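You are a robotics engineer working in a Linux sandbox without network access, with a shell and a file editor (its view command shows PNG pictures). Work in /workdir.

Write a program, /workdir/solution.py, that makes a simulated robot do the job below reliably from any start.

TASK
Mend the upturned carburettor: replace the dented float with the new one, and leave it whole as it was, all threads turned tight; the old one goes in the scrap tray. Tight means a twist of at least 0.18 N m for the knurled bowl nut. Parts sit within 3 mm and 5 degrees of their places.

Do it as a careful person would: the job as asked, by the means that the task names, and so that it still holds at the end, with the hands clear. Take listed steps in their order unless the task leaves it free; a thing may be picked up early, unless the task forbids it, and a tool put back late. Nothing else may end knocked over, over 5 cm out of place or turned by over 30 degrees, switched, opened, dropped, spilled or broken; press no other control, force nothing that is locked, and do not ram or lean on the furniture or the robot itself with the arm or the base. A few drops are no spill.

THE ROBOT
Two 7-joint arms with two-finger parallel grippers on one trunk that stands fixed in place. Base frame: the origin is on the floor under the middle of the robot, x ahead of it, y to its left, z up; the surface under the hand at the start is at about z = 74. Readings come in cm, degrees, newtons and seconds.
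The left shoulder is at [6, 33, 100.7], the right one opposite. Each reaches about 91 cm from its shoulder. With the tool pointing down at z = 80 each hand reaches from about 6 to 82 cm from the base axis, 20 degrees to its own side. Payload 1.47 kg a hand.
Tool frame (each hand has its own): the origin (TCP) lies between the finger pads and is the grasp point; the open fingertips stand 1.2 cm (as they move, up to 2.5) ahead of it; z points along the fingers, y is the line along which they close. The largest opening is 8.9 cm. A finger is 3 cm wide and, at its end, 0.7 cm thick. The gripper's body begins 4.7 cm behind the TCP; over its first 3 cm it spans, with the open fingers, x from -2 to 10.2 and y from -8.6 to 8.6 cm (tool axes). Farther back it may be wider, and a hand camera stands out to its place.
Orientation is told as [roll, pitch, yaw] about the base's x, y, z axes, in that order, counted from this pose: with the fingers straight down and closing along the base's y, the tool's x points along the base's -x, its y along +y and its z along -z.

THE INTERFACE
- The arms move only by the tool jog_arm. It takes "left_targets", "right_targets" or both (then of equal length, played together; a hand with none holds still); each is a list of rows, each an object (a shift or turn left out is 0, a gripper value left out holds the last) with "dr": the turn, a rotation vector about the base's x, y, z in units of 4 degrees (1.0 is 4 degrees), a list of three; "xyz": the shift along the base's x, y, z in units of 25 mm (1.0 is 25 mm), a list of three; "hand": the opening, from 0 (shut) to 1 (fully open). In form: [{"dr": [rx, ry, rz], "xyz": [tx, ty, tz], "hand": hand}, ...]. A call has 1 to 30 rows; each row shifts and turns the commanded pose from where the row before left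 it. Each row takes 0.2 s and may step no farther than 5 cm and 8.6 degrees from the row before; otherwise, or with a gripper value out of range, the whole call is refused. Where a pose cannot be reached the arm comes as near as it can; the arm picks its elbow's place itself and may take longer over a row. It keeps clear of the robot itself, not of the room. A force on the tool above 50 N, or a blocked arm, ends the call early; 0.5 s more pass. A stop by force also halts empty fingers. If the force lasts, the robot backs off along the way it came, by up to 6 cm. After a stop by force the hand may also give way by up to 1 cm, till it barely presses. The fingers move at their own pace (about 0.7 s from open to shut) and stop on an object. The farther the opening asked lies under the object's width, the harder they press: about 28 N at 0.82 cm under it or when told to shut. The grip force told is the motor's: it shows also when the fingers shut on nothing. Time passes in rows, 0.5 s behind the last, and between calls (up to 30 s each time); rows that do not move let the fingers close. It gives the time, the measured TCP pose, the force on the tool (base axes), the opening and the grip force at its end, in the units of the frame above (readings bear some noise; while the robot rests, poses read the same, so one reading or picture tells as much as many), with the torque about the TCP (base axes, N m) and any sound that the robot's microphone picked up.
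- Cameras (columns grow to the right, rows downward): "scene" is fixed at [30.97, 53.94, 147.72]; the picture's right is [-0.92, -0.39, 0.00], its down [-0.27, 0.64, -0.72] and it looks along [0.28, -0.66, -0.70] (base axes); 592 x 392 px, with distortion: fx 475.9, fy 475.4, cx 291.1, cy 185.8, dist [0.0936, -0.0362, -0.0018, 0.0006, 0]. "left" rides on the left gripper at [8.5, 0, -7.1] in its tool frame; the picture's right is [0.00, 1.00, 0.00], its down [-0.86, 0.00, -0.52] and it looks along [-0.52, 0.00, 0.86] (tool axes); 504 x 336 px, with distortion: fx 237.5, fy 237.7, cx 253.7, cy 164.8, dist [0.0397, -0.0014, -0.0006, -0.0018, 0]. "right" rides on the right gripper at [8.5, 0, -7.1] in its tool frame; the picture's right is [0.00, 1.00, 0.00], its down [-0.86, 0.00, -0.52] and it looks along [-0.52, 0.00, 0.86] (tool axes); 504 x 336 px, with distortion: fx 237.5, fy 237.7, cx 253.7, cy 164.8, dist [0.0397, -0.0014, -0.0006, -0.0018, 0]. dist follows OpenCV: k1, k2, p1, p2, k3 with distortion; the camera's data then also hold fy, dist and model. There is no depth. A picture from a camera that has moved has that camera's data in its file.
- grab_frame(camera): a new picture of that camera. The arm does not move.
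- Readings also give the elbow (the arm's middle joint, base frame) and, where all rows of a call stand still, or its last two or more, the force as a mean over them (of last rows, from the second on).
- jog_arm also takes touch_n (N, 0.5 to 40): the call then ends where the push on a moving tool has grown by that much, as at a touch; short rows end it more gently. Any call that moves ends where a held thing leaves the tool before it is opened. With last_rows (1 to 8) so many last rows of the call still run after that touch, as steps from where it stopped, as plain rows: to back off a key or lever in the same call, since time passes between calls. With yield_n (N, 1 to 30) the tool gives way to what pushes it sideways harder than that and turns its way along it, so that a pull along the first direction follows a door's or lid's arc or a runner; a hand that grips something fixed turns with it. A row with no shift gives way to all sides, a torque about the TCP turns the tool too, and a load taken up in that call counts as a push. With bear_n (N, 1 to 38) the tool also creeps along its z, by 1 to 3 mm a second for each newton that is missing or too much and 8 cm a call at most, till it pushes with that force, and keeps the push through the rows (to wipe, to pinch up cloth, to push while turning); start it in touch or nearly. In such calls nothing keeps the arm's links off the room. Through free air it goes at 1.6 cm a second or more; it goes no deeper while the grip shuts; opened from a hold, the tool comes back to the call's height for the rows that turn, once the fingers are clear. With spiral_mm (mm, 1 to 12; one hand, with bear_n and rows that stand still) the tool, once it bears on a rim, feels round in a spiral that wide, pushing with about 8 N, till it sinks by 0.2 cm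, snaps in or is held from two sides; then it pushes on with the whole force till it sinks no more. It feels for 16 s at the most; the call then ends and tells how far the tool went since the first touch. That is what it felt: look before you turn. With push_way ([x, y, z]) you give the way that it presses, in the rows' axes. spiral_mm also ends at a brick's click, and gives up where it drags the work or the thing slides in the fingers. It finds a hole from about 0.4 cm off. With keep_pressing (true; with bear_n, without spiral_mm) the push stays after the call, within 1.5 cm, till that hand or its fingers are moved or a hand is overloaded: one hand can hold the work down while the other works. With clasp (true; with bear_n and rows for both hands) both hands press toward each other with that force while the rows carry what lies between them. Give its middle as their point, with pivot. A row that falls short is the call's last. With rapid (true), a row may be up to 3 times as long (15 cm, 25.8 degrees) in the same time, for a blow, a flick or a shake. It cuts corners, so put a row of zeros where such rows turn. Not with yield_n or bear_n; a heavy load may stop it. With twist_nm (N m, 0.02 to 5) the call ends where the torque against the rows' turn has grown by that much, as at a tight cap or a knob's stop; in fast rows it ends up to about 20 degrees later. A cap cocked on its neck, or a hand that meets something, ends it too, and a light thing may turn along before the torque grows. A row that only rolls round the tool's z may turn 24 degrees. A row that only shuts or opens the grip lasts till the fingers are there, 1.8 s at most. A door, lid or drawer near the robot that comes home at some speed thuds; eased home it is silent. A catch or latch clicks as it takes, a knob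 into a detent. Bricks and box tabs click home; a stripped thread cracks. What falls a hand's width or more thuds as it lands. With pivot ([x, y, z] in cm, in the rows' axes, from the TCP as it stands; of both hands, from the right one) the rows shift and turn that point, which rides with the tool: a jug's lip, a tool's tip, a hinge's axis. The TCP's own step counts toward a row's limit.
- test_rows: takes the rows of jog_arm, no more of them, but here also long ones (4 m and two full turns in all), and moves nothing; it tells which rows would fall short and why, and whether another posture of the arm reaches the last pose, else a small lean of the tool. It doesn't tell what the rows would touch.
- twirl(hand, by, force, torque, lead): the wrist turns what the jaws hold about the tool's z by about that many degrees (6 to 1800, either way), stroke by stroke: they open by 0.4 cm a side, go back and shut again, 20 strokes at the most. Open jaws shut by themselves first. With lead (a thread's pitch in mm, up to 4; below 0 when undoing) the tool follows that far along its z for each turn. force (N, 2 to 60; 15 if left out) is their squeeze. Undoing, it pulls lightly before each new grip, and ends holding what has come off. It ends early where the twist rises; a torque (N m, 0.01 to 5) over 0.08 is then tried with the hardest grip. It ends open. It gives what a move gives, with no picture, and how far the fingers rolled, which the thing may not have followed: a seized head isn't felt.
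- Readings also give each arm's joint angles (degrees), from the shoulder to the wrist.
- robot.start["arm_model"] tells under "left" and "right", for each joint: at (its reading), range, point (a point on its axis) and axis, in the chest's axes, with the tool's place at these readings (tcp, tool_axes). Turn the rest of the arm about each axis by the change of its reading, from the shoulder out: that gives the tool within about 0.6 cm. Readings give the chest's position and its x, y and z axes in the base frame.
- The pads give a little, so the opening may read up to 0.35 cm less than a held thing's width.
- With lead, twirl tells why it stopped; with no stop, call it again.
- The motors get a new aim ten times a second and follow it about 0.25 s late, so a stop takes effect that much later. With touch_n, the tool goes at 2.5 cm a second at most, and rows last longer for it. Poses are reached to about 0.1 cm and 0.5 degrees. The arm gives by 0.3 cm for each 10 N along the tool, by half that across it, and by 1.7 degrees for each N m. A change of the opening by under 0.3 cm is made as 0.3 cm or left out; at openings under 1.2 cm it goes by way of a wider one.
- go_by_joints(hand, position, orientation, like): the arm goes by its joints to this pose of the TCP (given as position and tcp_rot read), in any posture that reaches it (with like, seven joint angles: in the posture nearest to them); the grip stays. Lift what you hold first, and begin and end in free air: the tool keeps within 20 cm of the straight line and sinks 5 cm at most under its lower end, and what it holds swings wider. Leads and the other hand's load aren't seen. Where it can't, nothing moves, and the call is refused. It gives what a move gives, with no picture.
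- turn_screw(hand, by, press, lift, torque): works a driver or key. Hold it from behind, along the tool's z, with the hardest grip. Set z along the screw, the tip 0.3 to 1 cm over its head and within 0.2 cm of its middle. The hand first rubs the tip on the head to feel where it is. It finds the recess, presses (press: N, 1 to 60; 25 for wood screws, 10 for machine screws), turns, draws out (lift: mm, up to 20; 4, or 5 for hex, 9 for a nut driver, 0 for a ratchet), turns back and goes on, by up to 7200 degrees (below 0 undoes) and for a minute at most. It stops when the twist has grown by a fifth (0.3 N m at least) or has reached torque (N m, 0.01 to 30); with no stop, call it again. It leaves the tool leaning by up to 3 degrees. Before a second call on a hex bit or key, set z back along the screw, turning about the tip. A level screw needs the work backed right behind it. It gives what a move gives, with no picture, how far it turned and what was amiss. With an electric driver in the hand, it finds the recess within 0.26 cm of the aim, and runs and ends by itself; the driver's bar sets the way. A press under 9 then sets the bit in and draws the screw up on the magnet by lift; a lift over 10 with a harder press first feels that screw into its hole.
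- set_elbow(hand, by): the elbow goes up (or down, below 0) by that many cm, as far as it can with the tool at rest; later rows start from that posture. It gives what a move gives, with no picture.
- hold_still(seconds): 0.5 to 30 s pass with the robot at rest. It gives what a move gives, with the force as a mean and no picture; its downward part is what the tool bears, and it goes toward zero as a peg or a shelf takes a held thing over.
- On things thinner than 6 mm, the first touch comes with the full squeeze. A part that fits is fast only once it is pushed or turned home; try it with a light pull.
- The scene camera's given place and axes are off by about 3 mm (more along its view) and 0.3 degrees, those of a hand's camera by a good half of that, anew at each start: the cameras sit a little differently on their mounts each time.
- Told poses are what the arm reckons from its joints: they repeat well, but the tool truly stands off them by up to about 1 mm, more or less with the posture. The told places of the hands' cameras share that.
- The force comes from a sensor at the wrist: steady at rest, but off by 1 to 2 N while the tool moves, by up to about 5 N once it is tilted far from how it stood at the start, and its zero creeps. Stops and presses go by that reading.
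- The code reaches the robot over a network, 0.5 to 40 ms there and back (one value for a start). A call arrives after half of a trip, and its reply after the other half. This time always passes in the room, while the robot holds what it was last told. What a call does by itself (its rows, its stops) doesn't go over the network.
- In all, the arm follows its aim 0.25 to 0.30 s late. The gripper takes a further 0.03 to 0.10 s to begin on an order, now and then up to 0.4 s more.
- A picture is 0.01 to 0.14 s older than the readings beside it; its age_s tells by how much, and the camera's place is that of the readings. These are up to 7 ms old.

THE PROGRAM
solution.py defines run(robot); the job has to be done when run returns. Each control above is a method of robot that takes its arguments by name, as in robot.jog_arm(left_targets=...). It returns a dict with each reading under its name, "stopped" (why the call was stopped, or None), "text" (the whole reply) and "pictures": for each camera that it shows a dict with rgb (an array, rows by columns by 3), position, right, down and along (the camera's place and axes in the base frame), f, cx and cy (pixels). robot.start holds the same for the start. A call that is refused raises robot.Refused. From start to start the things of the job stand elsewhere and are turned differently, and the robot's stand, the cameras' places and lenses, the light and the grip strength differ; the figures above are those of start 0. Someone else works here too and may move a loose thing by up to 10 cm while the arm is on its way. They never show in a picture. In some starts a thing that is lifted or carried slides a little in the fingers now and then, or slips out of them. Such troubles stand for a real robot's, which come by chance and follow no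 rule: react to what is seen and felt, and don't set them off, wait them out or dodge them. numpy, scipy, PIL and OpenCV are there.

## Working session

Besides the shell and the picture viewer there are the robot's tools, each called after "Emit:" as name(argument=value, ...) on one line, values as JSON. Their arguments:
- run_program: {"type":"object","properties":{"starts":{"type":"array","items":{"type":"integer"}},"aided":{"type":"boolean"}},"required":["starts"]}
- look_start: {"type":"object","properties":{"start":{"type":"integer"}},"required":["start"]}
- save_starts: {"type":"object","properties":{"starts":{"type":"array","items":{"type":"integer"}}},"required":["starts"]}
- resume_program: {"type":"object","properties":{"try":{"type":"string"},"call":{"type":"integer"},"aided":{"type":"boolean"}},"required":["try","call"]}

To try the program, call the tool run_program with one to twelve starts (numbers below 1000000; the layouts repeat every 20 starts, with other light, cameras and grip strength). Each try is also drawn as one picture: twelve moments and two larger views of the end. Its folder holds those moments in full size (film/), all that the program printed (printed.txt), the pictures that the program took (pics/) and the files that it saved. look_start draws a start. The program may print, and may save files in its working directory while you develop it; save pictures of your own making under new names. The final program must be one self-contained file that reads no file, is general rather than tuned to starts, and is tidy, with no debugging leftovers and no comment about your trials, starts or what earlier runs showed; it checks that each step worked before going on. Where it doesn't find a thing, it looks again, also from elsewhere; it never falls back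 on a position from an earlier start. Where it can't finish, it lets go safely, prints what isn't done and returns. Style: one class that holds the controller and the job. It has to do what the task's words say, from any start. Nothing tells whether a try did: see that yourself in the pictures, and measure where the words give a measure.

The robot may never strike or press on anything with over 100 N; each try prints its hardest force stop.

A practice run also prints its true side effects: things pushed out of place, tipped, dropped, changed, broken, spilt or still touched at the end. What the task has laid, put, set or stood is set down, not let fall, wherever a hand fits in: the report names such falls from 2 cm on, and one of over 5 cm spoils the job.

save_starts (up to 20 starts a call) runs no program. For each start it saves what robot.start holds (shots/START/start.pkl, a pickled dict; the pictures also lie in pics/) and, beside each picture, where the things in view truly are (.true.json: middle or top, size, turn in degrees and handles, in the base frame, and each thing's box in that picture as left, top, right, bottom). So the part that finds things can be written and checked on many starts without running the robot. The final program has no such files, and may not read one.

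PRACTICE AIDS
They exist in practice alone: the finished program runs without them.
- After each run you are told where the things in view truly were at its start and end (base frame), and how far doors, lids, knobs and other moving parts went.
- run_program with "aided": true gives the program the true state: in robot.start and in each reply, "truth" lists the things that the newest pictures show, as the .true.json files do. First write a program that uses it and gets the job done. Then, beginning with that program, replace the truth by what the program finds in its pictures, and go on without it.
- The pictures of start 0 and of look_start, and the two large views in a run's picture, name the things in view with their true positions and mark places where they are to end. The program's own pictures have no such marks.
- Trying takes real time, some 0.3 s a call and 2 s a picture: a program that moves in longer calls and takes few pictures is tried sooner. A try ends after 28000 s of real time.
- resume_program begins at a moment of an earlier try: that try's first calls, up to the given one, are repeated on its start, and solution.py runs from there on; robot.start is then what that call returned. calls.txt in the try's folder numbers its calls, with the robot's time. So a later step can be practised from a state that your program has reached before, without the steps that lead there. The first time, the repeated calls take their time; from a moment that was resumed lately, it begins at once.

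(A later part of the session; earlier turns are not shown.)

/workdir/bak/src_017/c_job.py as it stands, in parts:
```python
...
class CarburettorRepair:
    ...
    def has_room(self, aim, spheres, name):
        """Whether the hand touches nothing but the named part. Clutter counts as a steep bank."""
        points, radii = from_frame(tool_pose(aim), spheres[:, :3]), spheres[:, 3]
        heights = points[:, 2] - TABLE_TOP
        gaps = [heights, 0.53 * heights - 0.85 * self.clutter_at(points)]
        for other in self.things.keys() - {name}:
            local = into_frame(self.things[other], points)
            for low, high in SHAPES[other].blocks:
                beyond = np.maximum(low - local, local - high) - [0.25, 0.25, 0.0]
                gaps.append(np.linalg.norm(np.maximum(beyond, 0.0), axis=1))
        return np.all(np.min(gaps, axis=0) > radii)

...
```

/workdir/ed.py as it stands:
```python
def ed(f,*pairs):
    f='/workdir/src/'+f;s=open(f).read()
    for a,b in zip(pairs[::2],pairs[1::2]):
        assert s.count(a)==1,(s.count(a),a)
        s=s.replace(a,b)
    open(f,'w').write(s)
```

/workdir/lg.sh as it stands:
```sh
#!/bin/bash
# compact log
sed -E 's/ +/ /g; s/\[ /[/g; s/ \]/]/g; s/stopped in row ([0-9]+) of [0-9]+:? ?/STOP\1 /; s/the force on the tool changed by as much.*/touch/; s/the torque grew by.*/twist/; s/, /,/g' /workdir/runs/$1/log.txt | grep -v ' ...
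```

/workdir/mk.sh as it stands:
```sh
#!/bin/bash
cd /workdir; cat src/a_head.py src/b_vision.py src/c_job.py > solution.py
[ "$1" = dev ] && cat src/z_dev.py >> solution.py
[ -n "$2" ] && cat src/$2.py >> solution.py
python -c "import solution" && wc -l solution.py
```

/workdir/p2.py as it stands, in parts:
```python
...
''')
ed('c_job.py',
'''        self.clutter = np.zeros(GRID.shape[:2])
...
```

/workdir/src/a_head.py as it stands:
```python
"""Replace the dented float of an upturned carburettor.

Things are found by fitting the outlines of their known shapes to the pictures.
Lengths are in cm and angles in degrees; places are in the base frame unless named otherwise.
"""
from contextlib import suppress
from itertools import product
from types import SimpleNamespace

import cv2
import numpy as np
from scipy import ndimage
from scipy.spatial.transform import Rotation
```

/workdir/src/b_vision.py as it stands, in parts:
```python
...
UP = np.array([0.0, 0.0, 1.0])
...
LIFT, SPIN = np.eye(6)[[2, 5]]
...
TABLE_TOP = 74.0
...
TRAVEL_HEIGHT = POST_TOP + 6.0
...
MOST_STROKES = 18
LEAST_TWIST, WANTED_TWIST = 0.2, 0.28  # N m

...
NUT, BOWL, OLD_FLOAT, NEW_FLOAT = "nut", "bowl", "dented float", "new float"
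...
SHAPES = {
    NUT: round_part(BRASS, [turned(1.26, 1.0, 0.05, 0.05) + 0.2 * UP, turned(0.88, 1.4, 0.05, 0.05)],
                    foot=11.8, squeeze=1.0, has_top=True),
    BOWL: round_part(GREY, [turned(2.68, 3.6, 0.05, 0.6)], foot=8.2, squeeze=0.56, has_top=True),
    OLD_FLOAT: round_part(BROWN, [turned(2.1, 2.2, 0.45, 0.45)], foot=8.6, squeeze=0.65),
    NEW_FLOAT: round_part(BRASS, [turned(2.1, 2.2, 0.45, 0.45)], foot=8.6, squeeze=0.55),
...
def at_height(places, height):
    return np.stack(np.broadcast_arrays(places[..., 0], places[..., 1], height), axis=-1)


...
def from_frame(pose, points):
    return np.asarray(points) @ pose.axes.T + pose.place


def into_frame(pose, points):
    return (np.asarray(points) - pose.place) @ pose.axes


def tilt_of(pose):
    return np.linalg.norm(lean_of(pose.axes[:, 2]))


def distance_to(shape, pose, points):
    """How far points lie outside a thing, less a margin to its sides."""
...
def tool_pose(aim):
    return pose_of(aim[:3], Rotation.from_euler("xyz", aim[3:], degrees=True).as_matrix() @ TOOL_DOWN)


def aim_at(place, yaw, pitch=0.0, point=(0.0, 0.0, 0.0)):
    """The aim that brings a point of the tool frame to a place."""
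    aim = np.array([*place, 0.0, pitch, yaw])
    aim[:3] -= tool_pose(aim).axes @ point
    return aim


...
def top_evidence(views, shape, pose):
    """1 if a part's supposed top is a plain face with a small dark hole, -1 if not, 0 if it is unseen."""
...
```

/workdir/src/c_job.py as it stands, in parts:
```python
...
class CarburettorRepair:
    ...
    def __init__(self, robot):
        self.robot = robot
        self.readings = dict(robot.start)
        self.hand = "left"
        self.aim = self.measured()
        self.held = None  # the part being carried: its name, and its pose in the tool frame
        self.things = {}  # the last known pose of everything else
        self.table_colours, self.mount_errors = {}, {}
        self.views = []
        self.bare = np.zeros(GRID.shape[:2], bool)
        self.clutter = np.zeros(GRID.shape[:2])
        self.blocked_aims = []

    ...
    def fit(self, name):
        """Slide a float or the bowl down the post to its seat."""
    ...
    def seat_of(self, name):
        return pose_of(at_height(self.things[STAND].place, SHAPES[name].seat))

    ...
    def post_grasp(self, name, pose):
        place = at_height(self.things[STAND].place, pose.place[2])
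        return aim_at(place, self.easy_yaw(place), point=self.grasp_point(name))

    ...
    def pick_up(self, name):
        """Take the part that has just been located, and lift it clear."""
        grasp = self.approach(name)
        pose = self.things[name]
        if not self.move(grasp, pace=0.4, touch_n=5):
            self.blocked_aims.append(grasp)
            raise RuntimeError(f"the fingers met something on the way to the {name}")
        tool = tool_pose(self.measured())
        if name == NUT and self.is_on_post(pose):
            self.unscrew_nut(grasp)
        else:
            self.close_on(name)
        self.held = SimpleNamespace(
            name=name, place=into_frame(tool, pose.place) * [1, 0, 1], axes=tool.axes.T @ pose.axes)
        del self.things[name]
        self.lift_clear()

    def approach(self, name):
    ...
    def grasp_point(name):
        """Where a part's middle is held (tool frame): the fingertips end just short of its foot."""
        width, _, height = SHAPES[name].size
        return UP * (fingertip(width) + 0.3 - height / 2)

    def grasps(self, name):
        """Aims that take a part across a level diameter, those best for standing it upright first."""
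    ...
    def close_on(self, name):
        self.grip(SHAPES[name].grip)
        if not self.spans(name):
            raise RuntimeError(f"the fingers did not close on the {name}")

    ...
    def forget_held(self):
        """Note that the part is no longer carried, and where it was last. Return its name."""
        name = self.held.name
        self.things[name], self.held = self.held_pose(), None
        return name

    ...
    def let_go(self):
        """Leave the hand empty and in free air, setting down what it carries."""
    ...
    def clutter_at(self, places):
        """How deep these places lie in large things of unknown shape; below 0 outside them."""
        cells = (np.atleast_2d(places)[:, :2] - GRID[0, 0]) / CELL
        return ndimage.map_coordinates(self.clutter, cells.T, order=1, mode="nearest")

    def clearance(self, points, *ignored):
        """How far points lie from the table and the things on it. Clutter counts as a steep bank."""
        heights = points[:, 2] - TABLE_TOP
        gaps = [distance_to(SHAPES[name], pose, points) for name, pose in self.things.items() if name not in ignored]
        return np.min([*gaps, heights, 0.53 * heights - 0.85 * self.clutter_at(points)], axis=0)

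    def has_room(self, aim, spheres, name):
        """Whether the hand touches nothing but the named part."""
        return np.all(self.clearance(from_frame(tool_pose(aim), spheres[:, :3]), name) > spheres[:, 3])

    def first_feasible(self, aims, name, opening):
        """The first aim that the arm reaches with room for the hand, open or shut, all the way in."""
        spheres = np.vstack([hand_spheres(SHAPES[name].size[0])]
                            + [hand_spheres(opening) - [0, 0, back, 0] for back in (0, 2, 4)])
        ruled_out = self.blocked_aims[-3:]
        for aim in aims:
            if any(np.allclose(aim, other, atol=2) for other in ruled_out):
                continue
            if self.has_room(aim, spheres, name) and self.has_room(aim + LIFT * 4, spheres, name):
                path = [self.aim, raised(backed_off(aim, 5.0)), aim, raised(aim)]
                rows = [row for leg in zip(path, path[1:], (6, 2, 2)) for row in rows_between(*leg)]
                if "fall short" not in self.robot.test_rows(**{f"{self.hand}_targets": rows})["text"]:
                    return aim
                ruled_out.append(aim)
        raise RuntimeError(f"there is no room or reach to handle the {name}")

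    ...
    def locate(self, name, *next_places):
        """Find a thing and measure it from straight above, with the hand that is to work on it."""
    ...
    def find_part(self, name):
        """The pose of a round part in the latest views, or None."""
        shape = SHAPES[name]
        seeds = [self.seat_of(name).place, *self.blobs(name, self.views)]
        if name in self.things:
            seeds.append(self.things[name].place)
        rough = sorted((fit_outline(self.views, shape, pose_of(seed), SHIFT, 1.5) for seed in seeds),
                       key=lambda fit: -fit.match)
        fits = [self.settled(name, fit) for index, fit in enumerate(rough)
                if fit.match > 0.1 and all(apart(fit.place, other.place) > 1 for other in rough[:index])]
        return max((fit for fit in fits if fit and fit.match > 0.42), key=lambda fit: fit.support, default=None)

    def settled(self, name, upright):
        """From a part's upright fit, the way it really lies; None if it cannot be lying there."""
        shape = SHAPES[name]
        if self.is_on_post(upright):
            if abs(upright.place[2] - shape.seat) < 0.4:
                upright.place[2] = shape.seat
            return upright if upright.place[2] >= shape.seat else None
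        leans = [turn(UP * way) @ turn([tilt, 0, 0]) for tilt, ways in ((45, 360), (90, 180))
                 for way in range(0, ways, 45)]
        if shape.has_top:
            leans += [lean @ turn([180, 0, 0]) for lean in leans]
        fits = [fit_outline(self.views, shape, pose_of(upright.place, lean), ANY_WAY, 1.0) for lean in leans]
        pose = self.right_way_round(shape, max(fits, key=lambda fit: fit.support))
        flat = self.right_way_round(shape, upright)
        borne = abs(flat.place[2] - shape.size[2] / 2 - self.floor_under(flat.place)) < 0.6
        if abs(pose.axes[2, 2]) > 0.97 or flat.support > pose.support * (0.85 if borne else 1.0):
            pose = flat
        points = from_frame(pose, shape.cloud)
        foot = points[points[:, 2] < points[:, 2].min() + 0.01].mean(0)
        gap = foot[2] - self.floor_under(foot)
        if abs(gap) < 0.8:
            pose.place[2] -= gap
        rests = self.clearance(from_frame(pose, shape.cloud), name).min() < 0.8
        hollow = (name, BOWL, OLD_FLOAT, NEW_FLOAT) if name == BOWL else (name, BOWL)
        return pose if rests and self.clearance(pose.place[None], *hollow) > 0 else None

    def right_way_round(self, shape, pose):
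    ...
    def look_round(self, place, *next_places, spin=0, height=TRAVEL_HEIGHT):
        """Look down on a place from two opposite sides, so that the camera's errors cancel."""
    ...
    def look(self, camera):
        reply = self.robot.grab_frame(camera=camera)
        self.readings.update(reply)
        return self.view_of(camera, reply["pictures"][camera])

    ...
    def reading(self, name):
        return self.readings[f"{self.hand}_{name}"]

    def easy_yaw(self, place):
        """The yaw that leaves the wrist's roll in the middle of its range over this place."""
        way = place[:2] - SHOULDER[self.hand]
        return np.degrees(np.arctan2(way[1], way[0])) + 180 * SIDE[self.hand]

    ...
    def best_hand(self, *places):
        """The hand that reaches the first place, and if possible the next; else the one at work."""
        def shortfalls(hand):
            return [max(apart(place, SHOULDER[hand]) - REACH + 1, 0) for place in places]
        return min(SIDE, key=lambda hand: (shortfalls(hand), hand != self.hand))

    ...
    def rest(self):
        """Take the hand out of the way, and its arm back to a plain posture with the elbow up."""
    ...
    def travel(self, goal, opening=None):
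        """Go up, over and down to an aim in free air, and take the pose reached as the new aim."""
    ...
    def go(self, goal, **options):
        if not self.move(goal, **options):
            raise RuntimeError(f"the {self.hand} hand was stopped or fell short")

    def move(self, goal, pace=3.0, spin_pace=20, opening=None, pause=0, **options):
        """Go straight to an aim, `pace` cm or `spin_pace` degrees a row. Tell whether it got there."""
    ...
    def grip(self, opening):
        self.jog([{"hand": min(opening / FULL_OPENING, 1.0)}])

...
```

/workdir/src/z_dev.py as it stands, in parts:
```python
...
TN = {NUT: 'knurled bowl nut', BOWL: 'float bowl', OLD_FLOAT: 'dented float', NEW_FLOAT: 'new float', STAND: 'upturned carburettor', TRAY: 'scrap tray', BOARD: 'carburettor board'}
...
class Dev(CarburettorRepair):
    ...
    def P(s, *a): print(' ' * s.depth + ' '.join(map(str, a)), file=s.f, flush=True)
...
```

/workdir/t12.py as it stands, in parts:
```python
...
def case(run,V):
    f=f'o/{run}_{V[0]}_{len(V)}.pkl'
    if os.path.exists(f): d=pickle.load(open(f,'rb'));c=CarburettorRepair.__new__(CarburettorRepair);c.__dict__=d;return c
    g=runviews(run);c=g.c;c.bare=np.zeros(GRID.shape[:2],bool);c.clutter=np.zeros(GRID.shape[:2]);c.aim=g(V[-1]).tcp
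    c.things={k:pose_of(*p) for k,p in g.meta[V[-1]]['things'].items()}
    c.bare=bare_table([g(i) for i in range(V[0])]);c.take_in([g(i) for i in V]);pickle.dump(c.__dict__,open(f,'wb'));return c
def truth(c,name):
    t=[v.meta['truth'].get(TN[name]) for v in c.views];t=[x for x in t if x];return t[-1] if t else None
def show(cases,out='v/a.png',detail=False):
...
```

```bash
cd /workdir; cat > p3.py <<'E'
from ed import ed
ed('c_job.py',
'''        """How far points lie from the table and the things on it. Clutter counts as a steep bank."""
        heights = points[:, 2] - TABLE_TOP
        gaps = [distance_to(SHAPES[name], pose, points) for name, pose in self.things.items() if name not in ignored]
        return np.min([*gaps, heights, 0.53 * heights - 0.85 * self.clutter_at(points)], axis=0)
''','''        """How far points lie from the table and the known things on it."""
        gaps = [distance_to(SHAPES[name], self.things[name], points) for name in self.things.keys() - ignored]
        return np.min([*gaps, points[:, 2] - TABLE_TOP], axis=0)
''',
'''        """Whether the hand touches nothing but the named part."""
        return np.all(self.clearance(from_frame(tool_pose(aim), spheres[:, :3]), name) > spheres[:, 3])
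''','''        """Whether the hand touches nothing but the named part. Clutter counts as a steep bank."""
        points = from_frame(tool_pose(aim), spheres[:, :3])
        off_bank = 0.53 * (points[:, 2] - TABLE_TOP) - 0.85 * self.clutter_at(points)
        return np.all(np.minimum(self.clearance(points, name), off_bank) > spheres[:, 3])
''',
'''        rests = self.clearance(from_frame(pose, shape.cloud), name).min() < 0.8
        hollow = (name, BOWL, OLD_FLOAT, NEW_FLOAT) if name == BOWL else (name, BOWL)
        return pose if rests and self.clearance(pose.place[None], *hollow) > 0 else None
''','''        return pose if self.can_lie_at(name, pose) else None

    def can_lie_at(self, name, pose):
        """Whether a part at this pose would rest on something without being inside it."""
        rests = self.clearance(from_frame(pose, SHAPES[name].cloud), name).min() < 0.8
        nested = (OLD_FLOAT, NEW_FLOAT, NUT) if name == BOWL else (BOWL,)
        return rests and self.clearance(pose.place[None], name, *nested) > 0 and self.clutter_at(pose.place) < 1
''',
'''        return max((fit for fit in fits if fit and fit.match > 0.42), key=lambda fit: fit.support, default=None)
''','''        fits = [fit for fit in fits if fit and fit.match > 0.42 and fit.support > 0.9]
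        return max(fits, key=lambda fit: fit.support, default=None)
''')
E
python p3.py; ./lg.sh 016_start60 | grep "LOC nut\|!! first\|DROP" | cut -c1-150 | head; python -c "
from t12 import *
show([('016_start60',[27,28],NUT),('016_start55',[8,9],NUT),('016_start51',[8,9],NUT),('015_start41',[34,35],NUT)],detail=1)"
```

```text
 LOC nut <[57.06 -5.11 88.3] ax[0. 0. 1.] m0.75 s1.62> tilt 0 err [0.06 -0.01 0.] true tilt 0 stand <[57.05 -5.11 76.6] ax[0. 0. 1.] m0.70 s1.43>
 DROP nut 4.9 320
 LOC nut <[60.9 -8.19 78.74] ax[-0.6 -0.3 -0.75] m0.60 s1.46> tilt 138 err [0.1 0.11 0.34] true tilt 0 stand <[57.04 -5.07 76.6] ax[0. 0. 1.] m0.61 s1
 !! first_feasible RuntimeError('there is no room or reach to handle the nut')
 LOC nut <[60.81 -8.15 78.73] ax[-0.07 -0.66 -0.75] m0.67 s1.50> tilt 139 err [0.01 0.15 0.33] true tilt 0 stand <[57.06 -5.06 76.6] ax[0. 0. 1.] m0.6
 !! first_feasible RuntimeError('there is no room or reach to handle the nut')
 LOC nut <[60.79 -8.17 78.73] ax[0.07 -0.65 -0.76] m0.64 s1.51> tilt 139 err [-0.01 0.13 0.33] true tilt 0 stand <[57.06 -5.08 76.6] ax[0. 0. 1.] m0.6
 !! first_feasible RuntimeError('there is no room or reach to handle the nut')
 LOC nut <[60.79 -8.14 78.73] ax[0.07 -0.66 -0.75] m0.67 s1.54> tilt 139 err [-0.01 0.16 0.33] true tilt 0 stand <[57.05 -5.06 76.6] ax[0. 0. 1.] m0.6
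 !! first_feasible RuntimeError('there is no room or reach to handle the nut')
    up [60.77 -8.37 78.37] 0.47 1.23 -> (array([60.9 , -8.19, 79.04]), 138, np.float64(0.6), np.float64(1.45))
    up [56.2  -4.35 87.27] 0.11 0.31 -> (array([56.7 , -4.25, 87.95]), 107, np.float64(0.17), np.float64(0.5))
016_start60 [27, 28] nut ([60.8, -8.3, 78.4], 0) (array([60.9 , -8.19, 79.04]), 138, np.float64(0.6), np.float64(1.45))
    up [63.11 10.37 76.37] 0.47 1.28 -> (array([63.09, 10.16, 77.16]), 136, np.float64(0.71), np.float64(1.54))
    up [54.34 15.45 86.69] 0.12 0.27 -> (array([54.55, 15.4 , 86.75]), 112, np.float64(0.16), np.float64(0.47))
016_start55 [8, 9] nut ([63.2, 10.3, 76.5], 0) (array([63.09, 10.16, 77.16]), 136, np.float64(0.71), np.float64(1.54))
    up [ 40.86 -16.79  74.52] 0.54 1.47 -> (array([ 40.86, -16.8 ,  75.13]), 156, np.float64(0.84), np.float64(1.78))
    up [54.07 -6.26 86.8 ] 0.14 0.23 -> None
016_start51 [8, 9] nut ([40.8, -16.9, 74.7], 0) (array([ 40.86, -16.8 ,  75.13]), 156, np.float64(0.84), np.float64(1.78))
    up [ 45.94 -12.04  74.43] 0.56 1.51 -> (array([ 45.87, -11.9 ,  74.96]), 22, np.float64(0.94), np.float64(1.9))
    up [ 62.62 -11.54  86.49] 0.16 0.25 -> (array([ 61.39, -11.  ,  88.04]), 143, np.float64(0.26), np.float64(0.36))
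015_start41 [34, 35] nut ([46.0, -12.0, 74.7], 0) (array([ 45.87, -11.9 ,  74.96]), 22, np.float64(0.94), np.float64(1.9))
```

View /workdir/v/a.png

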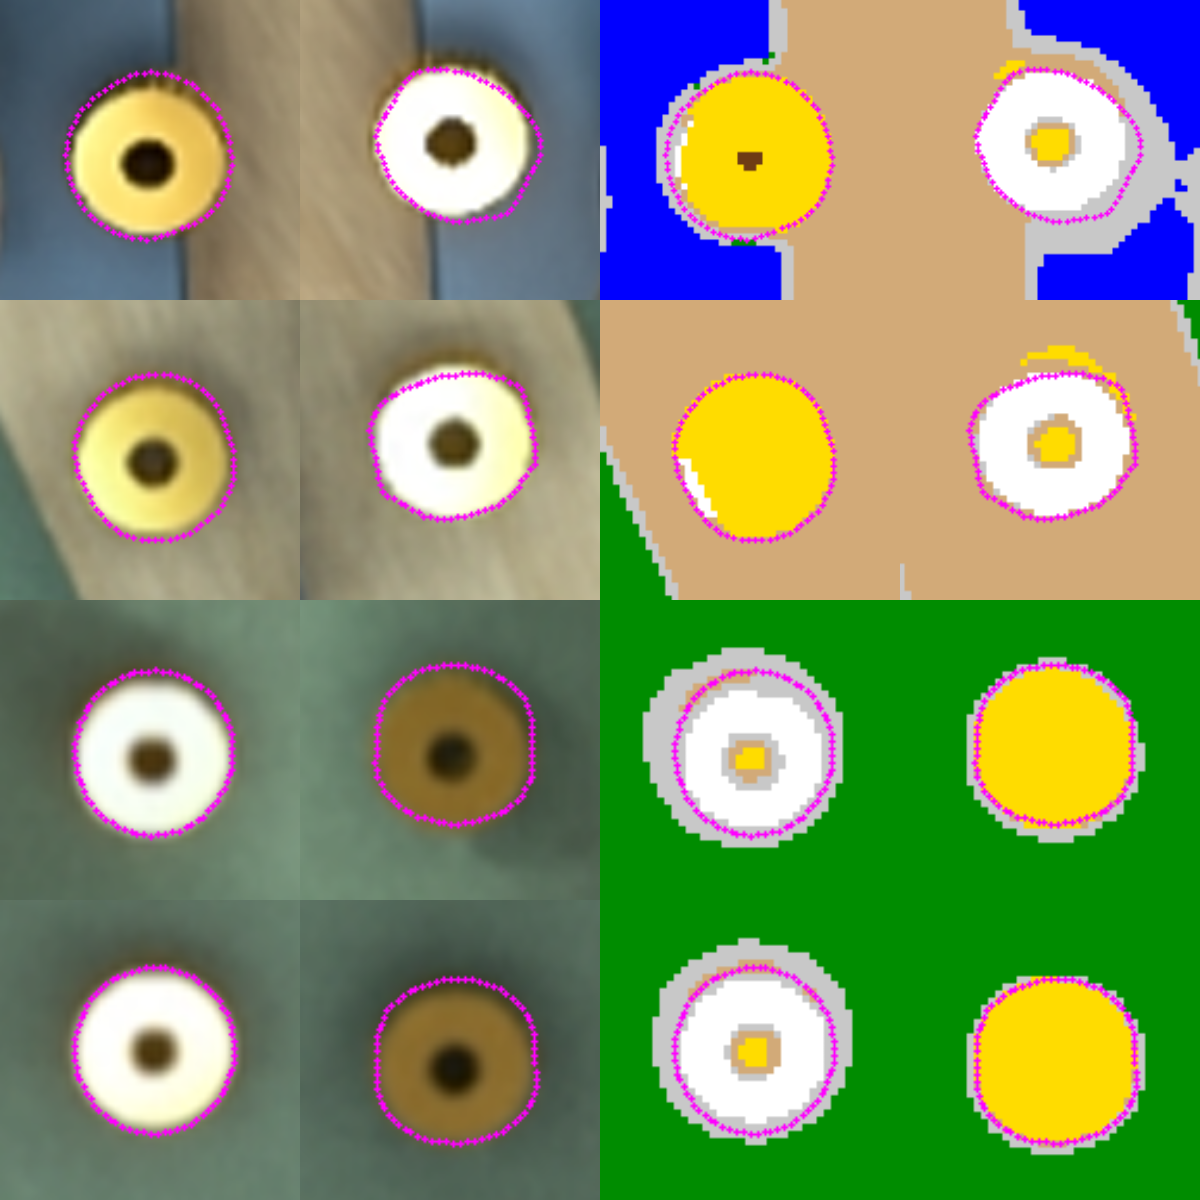

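```bash
cd /workdir; cat > p4.py <<'E'
from ed import ed
ed('c_job.py',
'''        if abs(pose.axes[2, 2]) > 0.97 or flat.support > pose.support * (0.85 if borne else 1.0):
''','''        top_shows = shape.has_top and top_evidence(self.views, shape, flat) > 0
        if abs(pose.axes[2, 2]) > 0.97 or flat.support > pose.support * (1 - 0.15 * borne - 0.12 * top_shows):
''')
E
python p4.py; grep -h ", 9[0-9])\|, 8[0-9])" o/014* | grep "nut\|bowl" | cut -c1-110 | head -8; python -c "
from t12 import *
show([('016_start60',[27,28],NUT),('016_start55',[8,9],NUT),('016_start51',[8,9],NUT),('015_start41',[34,35],NUT),('015_start44',[50,51],NUT),('016_start57',[9,10],NUT),('016_start45',[6,7],NUT),('016_start52',[6,7],NUT),('016_start51',[13,14],BOWL),('016_start55',[16,17],BOWL),('016_start58',[32,33],BOWL),('016_start46',[107,108],BOWL),('016_start56',[133,134],OLD_FLOAT),('016_start53',[107,108],NUT),('016_start46',[29,30],NUT),('016_start49',[8,9],NUT)])"
```

```text
014_start26 [12, 13] nut true ([34.6, -5.4, 75.3], 90) tilt 90 err [-0.08 -0.05 -0.04] m 0.81 s 1.58/1.32 h 0.
014_start26 [12, 13, 14] nut true ([34.6, -5.4, 75.3], 90) tilt 90 err [-0.09 -0.04 -0.05] m 0.80 s 2.40/1.91 
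014_start47 [12, 13] nut true ([41.2, 5.0, 75.3], 90) tilt 90 err [-0.02  0.03 -0.04] m 0.80 s 1.61/1.26 h 0.0
014_start47 [12, 13, 14] nut true ([41.2, 5.0, 75.3], 90) tilt 90 err [-0.03  0.03 -0.04] m 0.82 s 2.40/2.03 h
014_start47 [21, 22] bowl true ([40.0, 9.7, 76.7], 90) tilt 90 err [ 0.    0.02 -0.03] m 0.69 s 1.54/1.40 h 0.
014_start47 [21, 22, 23] bowl true ([40.0, 9.7, 76.7], 90) tilt 90 err [ 0.01  0.09 -0.02] m 0.78 s 2.26/2.18 
014_start47 [30, 31] nut true ([41.0, 5.4, 75.3], 90) tilt 91 err [-0.03 -0.01 -0.04] m 0.82 s 1.73/1.41 h 0.0
014_start47 [30, 31, 32] nut true ([41.0, 5.4, 75.3], 90) tilt 90 err [-0.04  0.01 -0.04] m 0.92 s 2.66/2.31 h
016_start60 [27, 28] nut ([60.8, -8.3, 78.4], 0) (array([60.77, -8.37, 78.4 ]), 0, np.float64(0.47), np.float64(1.23))
016_start55 [8, 9] nut ([63.2, 10.3, 76.5], 0) (array([63.11, 10.37, 76.5 ]), 0, np.float64(0.47), np.float64(1.28))
016_start51 [8, 9] nut ([40.8, -16.9, 74.7], 0) (array([ 40.86, -16.79,  74.7 ]), 0, np.float64(0.54), np.float64(1.47))
015_start41 [34, 35] nut ([46.0, -12.0, 74.7], 0) (array([ 45.94, -12.04,  74.7 ]), 0, np.float64(0.56), np.float64(1.51))
015_start44 [50, 51] nut ([37.9, -6.6, 75.3], 90) (array([37.94, -6.6 , 75.28]), 92, np.float64(0.79), np.float64(1.64))
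016_start57 [9, 10] nut ([72.8, 28.9, 75.3], 90) (array([72.85, 28.9 , 75.37]), 103, np.float64(0.66), np.float64(1.44))
016_start45 [6, 7] nut ([52.8, 2.9, 88.7], 56) (array([52.78,  2.83, 88.5 ]), 58, np.float64(0.74), np.float64(1.59))
016_start52 [6, 7] nut ([55.5, -14.0, 88.3], 0) (array([ 55.49, -13.96,  88.26]), 0, np.float64(0.58), np.float64(1.4))
016_start51 [13, 14] bowl ([53.0, -6.6, 86.7], 23) (array([52.94, -6.44, 86.67]), 25, np.float64(0.6), np.float64(1.41))
016_start55 [16, 17] bowl ([56.0, 14.0, 86.7], 23) (array([55.95, 14.04, 86.75]), 24, np.float64(0.69), np.float64(1.54))
016_start58 [32, 33] bowl ([58.0, 1.1, 87.0], 33) (array([58.05,  1.04, 86.85]), 31, np.float64(0.67), np.float64(1.41))
016_start46 [107, 108] bowl ([49.1, -2.4, 86.7], 23) (array([49.07, -2.42, 86.71]), 25, np.float64(0.59), np.float64(1.45))
016_start56 [133, 134] dented float ([60.3, -9.3, 78.8], 0) (array([60.3 , -9.37, 78.8 ]), 0, np.float64(0.61), np.float64(1.2))
016_start53 [107, 108] nut None None
016_start46 [29, 30] nut ([89.0, -46.2, 0.7], 180) None
016_start49 [8, 9] nut ([70.4, 4.7, 76.5], 180) (array([70.29,  4.72, 76.5 ]), 180, np.float64(0.69), np.float64(1.43))
```

```bash
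cd /workdir; cat > p5.py <<'E'
from ed import ed
ed('c_job.py',
'''            pose = flat
''','''            flat.match = max(flat.match, pose.match)
            pose = flat
''')
E
python p5.py; cat > t13.py <<'E'
from t12 import *
class R:
    def test_rows(s,**k): return dict(text='')
for run,V,name in [('016_start60',[27,28],NUT),('016_start55',[8,9],NUT),('016_start57',[9,10],NUT),('016_start45',[6,7],NUT),('016_start52',[6,7],NUT),('016_start51',[13,14],BOWL),('016_start55',[16,17],BOWL),('016_start58',[32,33],BOWL),('016_start46',[107,108],BOWL),('016_start56',[133,134],OLD_FLOAT),('016_start49',[8,9],NUT)]:
    c=case(run,V);c.robot=R();c.blocked_aims=[];c.hand='right';p=c.things[name]=c.find_part(name);c.hand=c.best_hand(p.place);c.aim=aim_at(p.place+UP*10,c.easy_yaw(p.place))
    if name!=NUT: c.things.pop(NUT)
    t0=time.time()
    try: a=c.first_feasible(c.grasps(name),name,SHAPES[name].size[0]+1.6);a=(a,into_frame(tool_pose(a),p.place)-c.grasp_point(name))
    except RuntimeError as e: a=e
    print(run,name,into_frame(c.things[STAND],p.place),round(tilt_of(p)),c.hand,a,f'{time.time()-t0:.1f}s')
E
python t13.py
```

```text
016_start60 nut [-1.58 -4.72  1.8 ] 0 right (array([  61.27,   -8.99,   80.58,    0.  ,    0.  , -230.79]), array([-0.8, -0. ,  0. ])) 0.3s
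016_start55 nut [-2.94 -8.29 -0.1 ] 0 left (array([ 63.11,  10.37,  78.68,   0.  ,   0.  , 188.39]), array([0., 0., 0.])) 0.3s
016_start57 nut [28.15 -9.1  -1.23] 103 left (array([ 71.56,  28.72,  77.3 ,   0.  ,  54.  , 188.02]), array([-0.8,  0. ,  0. ])) 0.0s
016_start45 nut [ 1.96  0.98 11.9 ] 58 right (array([ 52.74,   3.82,  90.44,   0.  , -27.  , -87.83]), array([0., 0., 0.])) 0.0s
016_start52 nut [-1.6  -0.95 11.66] 0 right (array([ 55.49, -13.96,  90.44,   0.  ,   0.  , -38.96]), array([0., 0., 0.])) 0.1s
016_start51 bowl [ 0.83 -0.22 10.07] 25 right (array([  52.94,   -6.44,   87.47,    0.  ,    0.  , -117.84]), array([ 0.,  0., -0.])) 0.0s
016_start55 bowl [-0.67 -0.59 10.15] 24 left (array([ 56.09,  13.84,  87.5 ,   0.  , -18.  , 124.95]), array([-0.,  0., -0.])) 0.0s
016_start58 bowl [-1.2  -0.79 10.25] 31 right (array([ 58.24,   0.73,  87.55,   0.  ,  27.  , -57.18]), array([-0., -0.,  0.])) 0.0s
016_start46 bowl [ 0.21  0.83 10.11] 25 right (array([  48.85,   -2.31,   87.46,    0.  ,   18.  , -206.17]), array([ 0., -0., -0.])) 0.0s
016_start56 dented float [-2.64 -4.35  2.2 ] 0 right (array([  61.04,   -9.66,   80.71,    0.  ,    0.  , -201.48]), array([-0.8 , -0.  ,  0.25])) 0.5s
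016_start49 nut [ 0.83 -7.99 -0.1 ] 180 left (array([ 70.29,   4.72,  78.68,   0.  ,   0.  , 186.26]), array([0., 0., 0.])) 1.6s
```

```bash
cd /workdir; cat > p6.py <<'E'
from ed import ed
ed('c_job.py',
'self.blocked_aims = []','self.tried_aims = []  # since a part was last picked up',
'''            self.blocked_aims.append(grasp)
''','',
'''        del self.things[name]
''','''        del self.things[name]
        self.tried_aims.clear()
''',
'''"""The first aim that the arm reaches with room for the hand, open or shut, all the way in."""''',
'''"""The first untried aim that the arm reaches with room for the hand all the way in."""''',
'''        ruled_out = self.blocked_aims[-3:]
''','',
'for other in ruled_out):','for other in self.tried_aims):',
'''                path = [self.aim,''','''                self.tried_aims.append(aim)
                path = [self.aim,''',
'''                ruled_out.append(aim)
''','''        self.tried_aims.clear()
''')
E
python p6.py; cat > src/xc.py <<'E'

Dev0 = Dev
class Dev(Dev0):
    def mend(s):
        s.look_round(np.array([55., 0.])); s.locate(STAND); s.things.update({n: s.seat_of(n) for n in (NUT, BOWL)})
        seated = s.post_grasp(NUT, s.seat_of(NUT)); s.travel(seated + LIFT * 3, 4); s.go(seated, pace=0.5)
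        z = s.reading('moment')[2]; s.close_on(NUT); M = []
        for _ in range(30): s.move(s.aim + SPIN * 1.0); M.append(round(s.reading('moment')[2] - z, 2))
        print('BREAK', M); s.grip(4); s.rest()
        for by in (-12, 20):
            r = s.robot.set_elbow(hand=s.hand, by=by); print(by, r[s.hand + '_joint angles'], r[s.hand + '_elbow'], r['text'].split('\n')[-1])
E
./mk.sh dev xc; tail -1 runs/017_start100/calls.txt; tail -1 runs/017_start115/calls.txt
```

```text
1209 solution.py
267 471.9 s jog_arm
284 499.9 s jog_arm
```

Emit:
resume_program(try="017_start100", call=267)

```text
start 100: the program ran to its end; ended at 536 s after 52 calls; force stops 0; side effects: none; picture: runs/020_start100/film.png
truly, at the start (base frame, cm): upturned carburettor middle [57.0, -5.1, 82.2], turned -113.0 degrees; new float middle [63.0, -19.1, 76.9], turned -48.0 degrees; float bowl middle [57.0, -5.1, 85.8], turned -113.0 degrees; knurled bowl nut middle [57.0, -5.1, 88.3], turned -113.0 degrees; scrap tray top [53.8, 14.4, 76.2], turned -84.0 degrees; scrap tray middle [53.8, 14.4, 77.1], turned -84.0 degrees; carburettor board middle [56.2, -2.3, 74.9], turned -84.0 degrees
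truly, at the end (base frame, cm): upturned carburettor middle [57.0, -5.1, 82.2], turned -113.0 degrees; float bowl middle [56.9, -5.1, 85.8], turned 44.0 degrees; knurled bowl nut middle [57.0, -5.1, 88.3], turned 158.0 degrees; dented float middle [53.8, 14.3, 77.3], turned -17.0 degrees; scrap tray top [53.7, 14.4, 76.2], turned -84.0 degrees; scrap tray middle [53.7, 14.4, 77.1], turned -84.0 degrees
BREAK [-0.18, -0.17, -0.2, -0.2, -0.17, -0.12, -0.14, -0.17, -0.14, -0.1, -0.08, -0.14, -0.06, -0.09, -0.09, -0.03, -0.04, -0.04, -0.08, -0.12, -0.1, -0.18, -0.09, -0.08, -0.11, -0.14, -0.13, -0.09, -0.1, -0.06]
-12 [66.1, -69.4, -40.9, 131.4, -40.0, 107.2, 49.7] [-1.42, 58.2, 114.69] chest axes: [[1.0, -0.0002, -0.0001], [0.0002, 1.0, -0.0001], [0.0001, 0.0001, 1.0]]
20 [6.1, -41.2, -14.2, 135.5, -9.4, 84.7, 10.7] [-9.21, 35.9, 126.11] chest axes: [[1.0, 0.0, 0.0], [0.0, 1.0, 0.0001], [0.0, -0.0001, 1.0]]
```

```bash
cd /workdir; for r in runs/015*; do ./lg.sh $(basename $r) | sed -n '/> tighten_nut/,/< tighten_nut/p' | grep -o ' M [-0-9.]*' | tr -d 'M\n'; echo; done; cat > src/xc.py <<'E'

Dev0 = Dev
class Dev(Dev0):
    def ny(s):
        s.look(s.hand); return s.truth[TN[NUT]].get('yaw'), s.truth[TN[BOWL]].get('yaw'), s.truth[TN[STAND]].get('yaw')
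    def mend(s):
        s.look_round(np.array([55., 0.])); s.locate(STAND); s.things.update({n: s.seat_of(n) for n in (NUT, BOWL)})
        seated = s.post_grasp(NUT, s.seat_of(NUT)) + SPIN * 8; s.travel(seated + LIFT * 3, 4); s.go(seated, pace=0.5)
        z = s.reading('moment')[2]; print('open', z, s.aim[5], s.ny()); s.close_on(NUT); print('closed', s.reading('moment')[2], s.ny())
        for d, n in ((-2, 14), (2, 40), (-2, 40)):
            M = []
            for _ in range(n): s.move(s.aim + SPIN * d); M.append(f"{s.reading('moment')[2]}@{s.ny()[0]:.0f}")
            print(d, *M, s.reading('finger_force'), s.ny()); s.grip(4); print('open', s.reading('moment')[2], s.ny()); s.close_on(NUT)
        s.grip(4); s.rest()
E
./mk.sh dev xc
```

```text
  0.0  0.0  0.0  0.01  0.17  0.14  0.14  0.07  0.11  0.19  0.21  0.28  0.0
  0.0  -0.01  0.0  0.01  0.18  0.17  0.2  0.18  0.13  0.11  0.04  0.16  0.23  0.31  -0.01
  -0.01  -0.01  0.0  -0.01  0.2  0.25  0.2  -0.01
  0.01  0.01  0.01  0.0  0.12  0.18  0.14  0.11  0.05  0.17  0.21  0.3  0.01
  0.0  -0.02  0.0  0.0  0.11  0.19  0.2  0.19  0.14  0.1  0.08  0.19  0.23  0.28  -0.01
  0.01  0.01  0.0  -0.01  0.05  0.1  0.14  0.15  0.19  0.23  0.24  0.36  0.01
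1212 solution.py
```

Emit:
resume_program(try="017_start100", call=267, aided=true)

```text
start 100: the program ran to its end; ended at 591 s after 222 calls; force stops 0; side effects: none; picture: runs/021_start100/film.png
truly, at the start (base frame, cm): upturned carburettor middle [57.0, -5.1, 82.2], turned -113.0 degrees; new float middle [63.0, -19.1, 76.9], turned -48.0 degrees; float bowl middle [57.0, -5.1, 85.8], turned -113.0 degrees; knurled bowl nut middle [57.0, -5.1, 88.3], turned -113.0 degrees; scrap tray top [53.8, 14.4, 76.2], turned -84.0 degrees; scrap tray middle [53.8, 14.4, 77.1], turned -84.0 degrees; carburettor board middle [56.2, -2.3, 74.9], turned -84.0 degrees
truly, at the end (base frame, cm): upturned carburettor middle [57.0, -5.1, 82.2], turned -113.0 degrees; float bowl middle [56.9, -5.1, 85.8], turned 43.0 degrees; knurled bowl nut middle [57.0, -5.1, 88.3], turned 145.0 degrees; dented float middle [53.8, 14.3, 77.3], turned -17.0 degrees; scrap tray top [53.7, 14.4, 76.2], turned -84.0 degrees; scrap tray middle [53.7, 14.4, 77.1], turned -84.0 degrees
open 0.01 151.15466442901334 (147.0, 44.0, -113.0)
closed 0.05 (147.0, 44.0, -113.0)
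-2 0.23@146 0.22@146 0.2@146 0.21@146 0.18@146 0.16@146 0.11@146 0.07@146 0.12@146 0.16@146 0.25@146 0.3@145 0.3@145 0.31@145 26.1 (145.0, 43.0, -113.0)
open 0.01 (144.0, 43.0, -113.0)
2 -0.04@145 -0.08@145 -0.17@145 -0.24@145 -0.27@145 -0.23@147 -0.19@149 -0.18@151 -0.14@153 -0.11@156 -0.07@158 -0.08@159 -0.05@161 -0.06@163 -0.04@166 -0.05@168 -0.02@170 -0.02@172 0.0@174 -0.02@176 -0.01@178 -0.01@180 -0.02@-178 0.01@-176 0.0@-174 0.03@-172 -0.01@-170 -0.03@-168 -0.01@-166 -0.02@-164 -0.02@-162 -0.03@-160 -0.02@-158 -0.02@-156 -0.01@-154 -0.01@-152 -0.02@-150 -0.02@-148 -0.02@-146 -0.01@-144 24.3 (-144.0, 44.0, -113.0)
open 0.01 (-144.0, 44.0, -113.0)
-2 0.03@-146 0.0@-147 0.0@-149 0.03@-152 0.03@-153 0.03@-156 0.01@-157 0.02@-159 0.03@-161 0.03@-163 0.02@-165 0.03@-167 0.02@-169 0.0@-171 0.02@-173 0.03@-175 0.03@-177 0.01@-179 0.02@179 0.01@177 0.01@175 0.02@173 0.05@171 0.04@169 0.04@167 0.07@165 0.08@163 0.07@161 0.09@159 0.09@157 0.14@155 0.12@154 0.2@152 0.17@151 0.24@150 0.25@148 0.25@147 0.35@146 0.35@145 0.27@145 26.1 (145.0, 43.0, -113.0)
open 0.01 (145.0, 43.0, -113.0)
```

```bash
cd /workdir; cat > p7.py <<'E'
from ed import ed
ed('c_job.py',
'''        for _ in range(30):
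            self.move(self.aim - SPIN * 3)
            twist = self.reading("moment")[2] - zero
            greatest = max(greatest, twist)
            fingers_slip = greatest > LEAST_TWIST + 0.02 and twist < greatest - 0.04
            if twist >= WANTED_TWIST or fingers_slip:
                break
''','''        for _ in range(16):
            self.move(self.aim - SPIN * 3)
            greatest = max(greatest, self.reading("moment")[2] - zero)
            if greatest >= WANTED_TWIST:
                break
''')
ed('b_vision.py','LEAST_TWIST, WANTED_TWIST = 0.2, 0.28','LEAST_TWIST, WANTED_TWIST = 0.22, 0.28')
E
python p7.py; cat > src/xb.py <<'E'

Dev0 = Dev
class Dev(Dev0):
    def attempt(s, label, step, *a):
        if not hasattr(s, 'rng'): s.rng = np.random.default_rng(int(s.robot.start['left_position'][0] * 1e4))
        s.pending = s.rng.random() < {'take the nut off': 0.0, 'take the bowl off': .5, 'fit the bowl': .5, 'screw the nut on tight': 1}.get(label, .6)
        lost = 0
        for _ in range(7):
            try:
                step(*a); print('OK', label); return True
            except (RuntimeError, s.robot.Refused) as trouble:
                print(f"Trying to {label}: {trouble}"); s.let_go(); lost += 'nowhere' in str(trouble)
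                if lost: break
        return False
    def lift_clear(s):
        super().lift_clear()
        if s.pending:
            s.pending = 0
            a = s.rng.uniform(0, 2 * np.pi); r = s.rng.uniform(0, 7)
            s.travel(aim_at(at_height(s.things[STAND].place[:2] + r * np.array([np.cos(a), np.sin(a)]), TRAVEL_HEIGHT), s.easy_yaw(s.things[STAND].place)))
            name = s.forget_held(); s.P('DROP', name, round(r, 1), round(np.degrees(a)))
            s.grip(SHAPES[name].size[0] + 1); raise RuntimeError('test drop')
E
./mk.sh dev xb
```

```text
1218 solution.py
```

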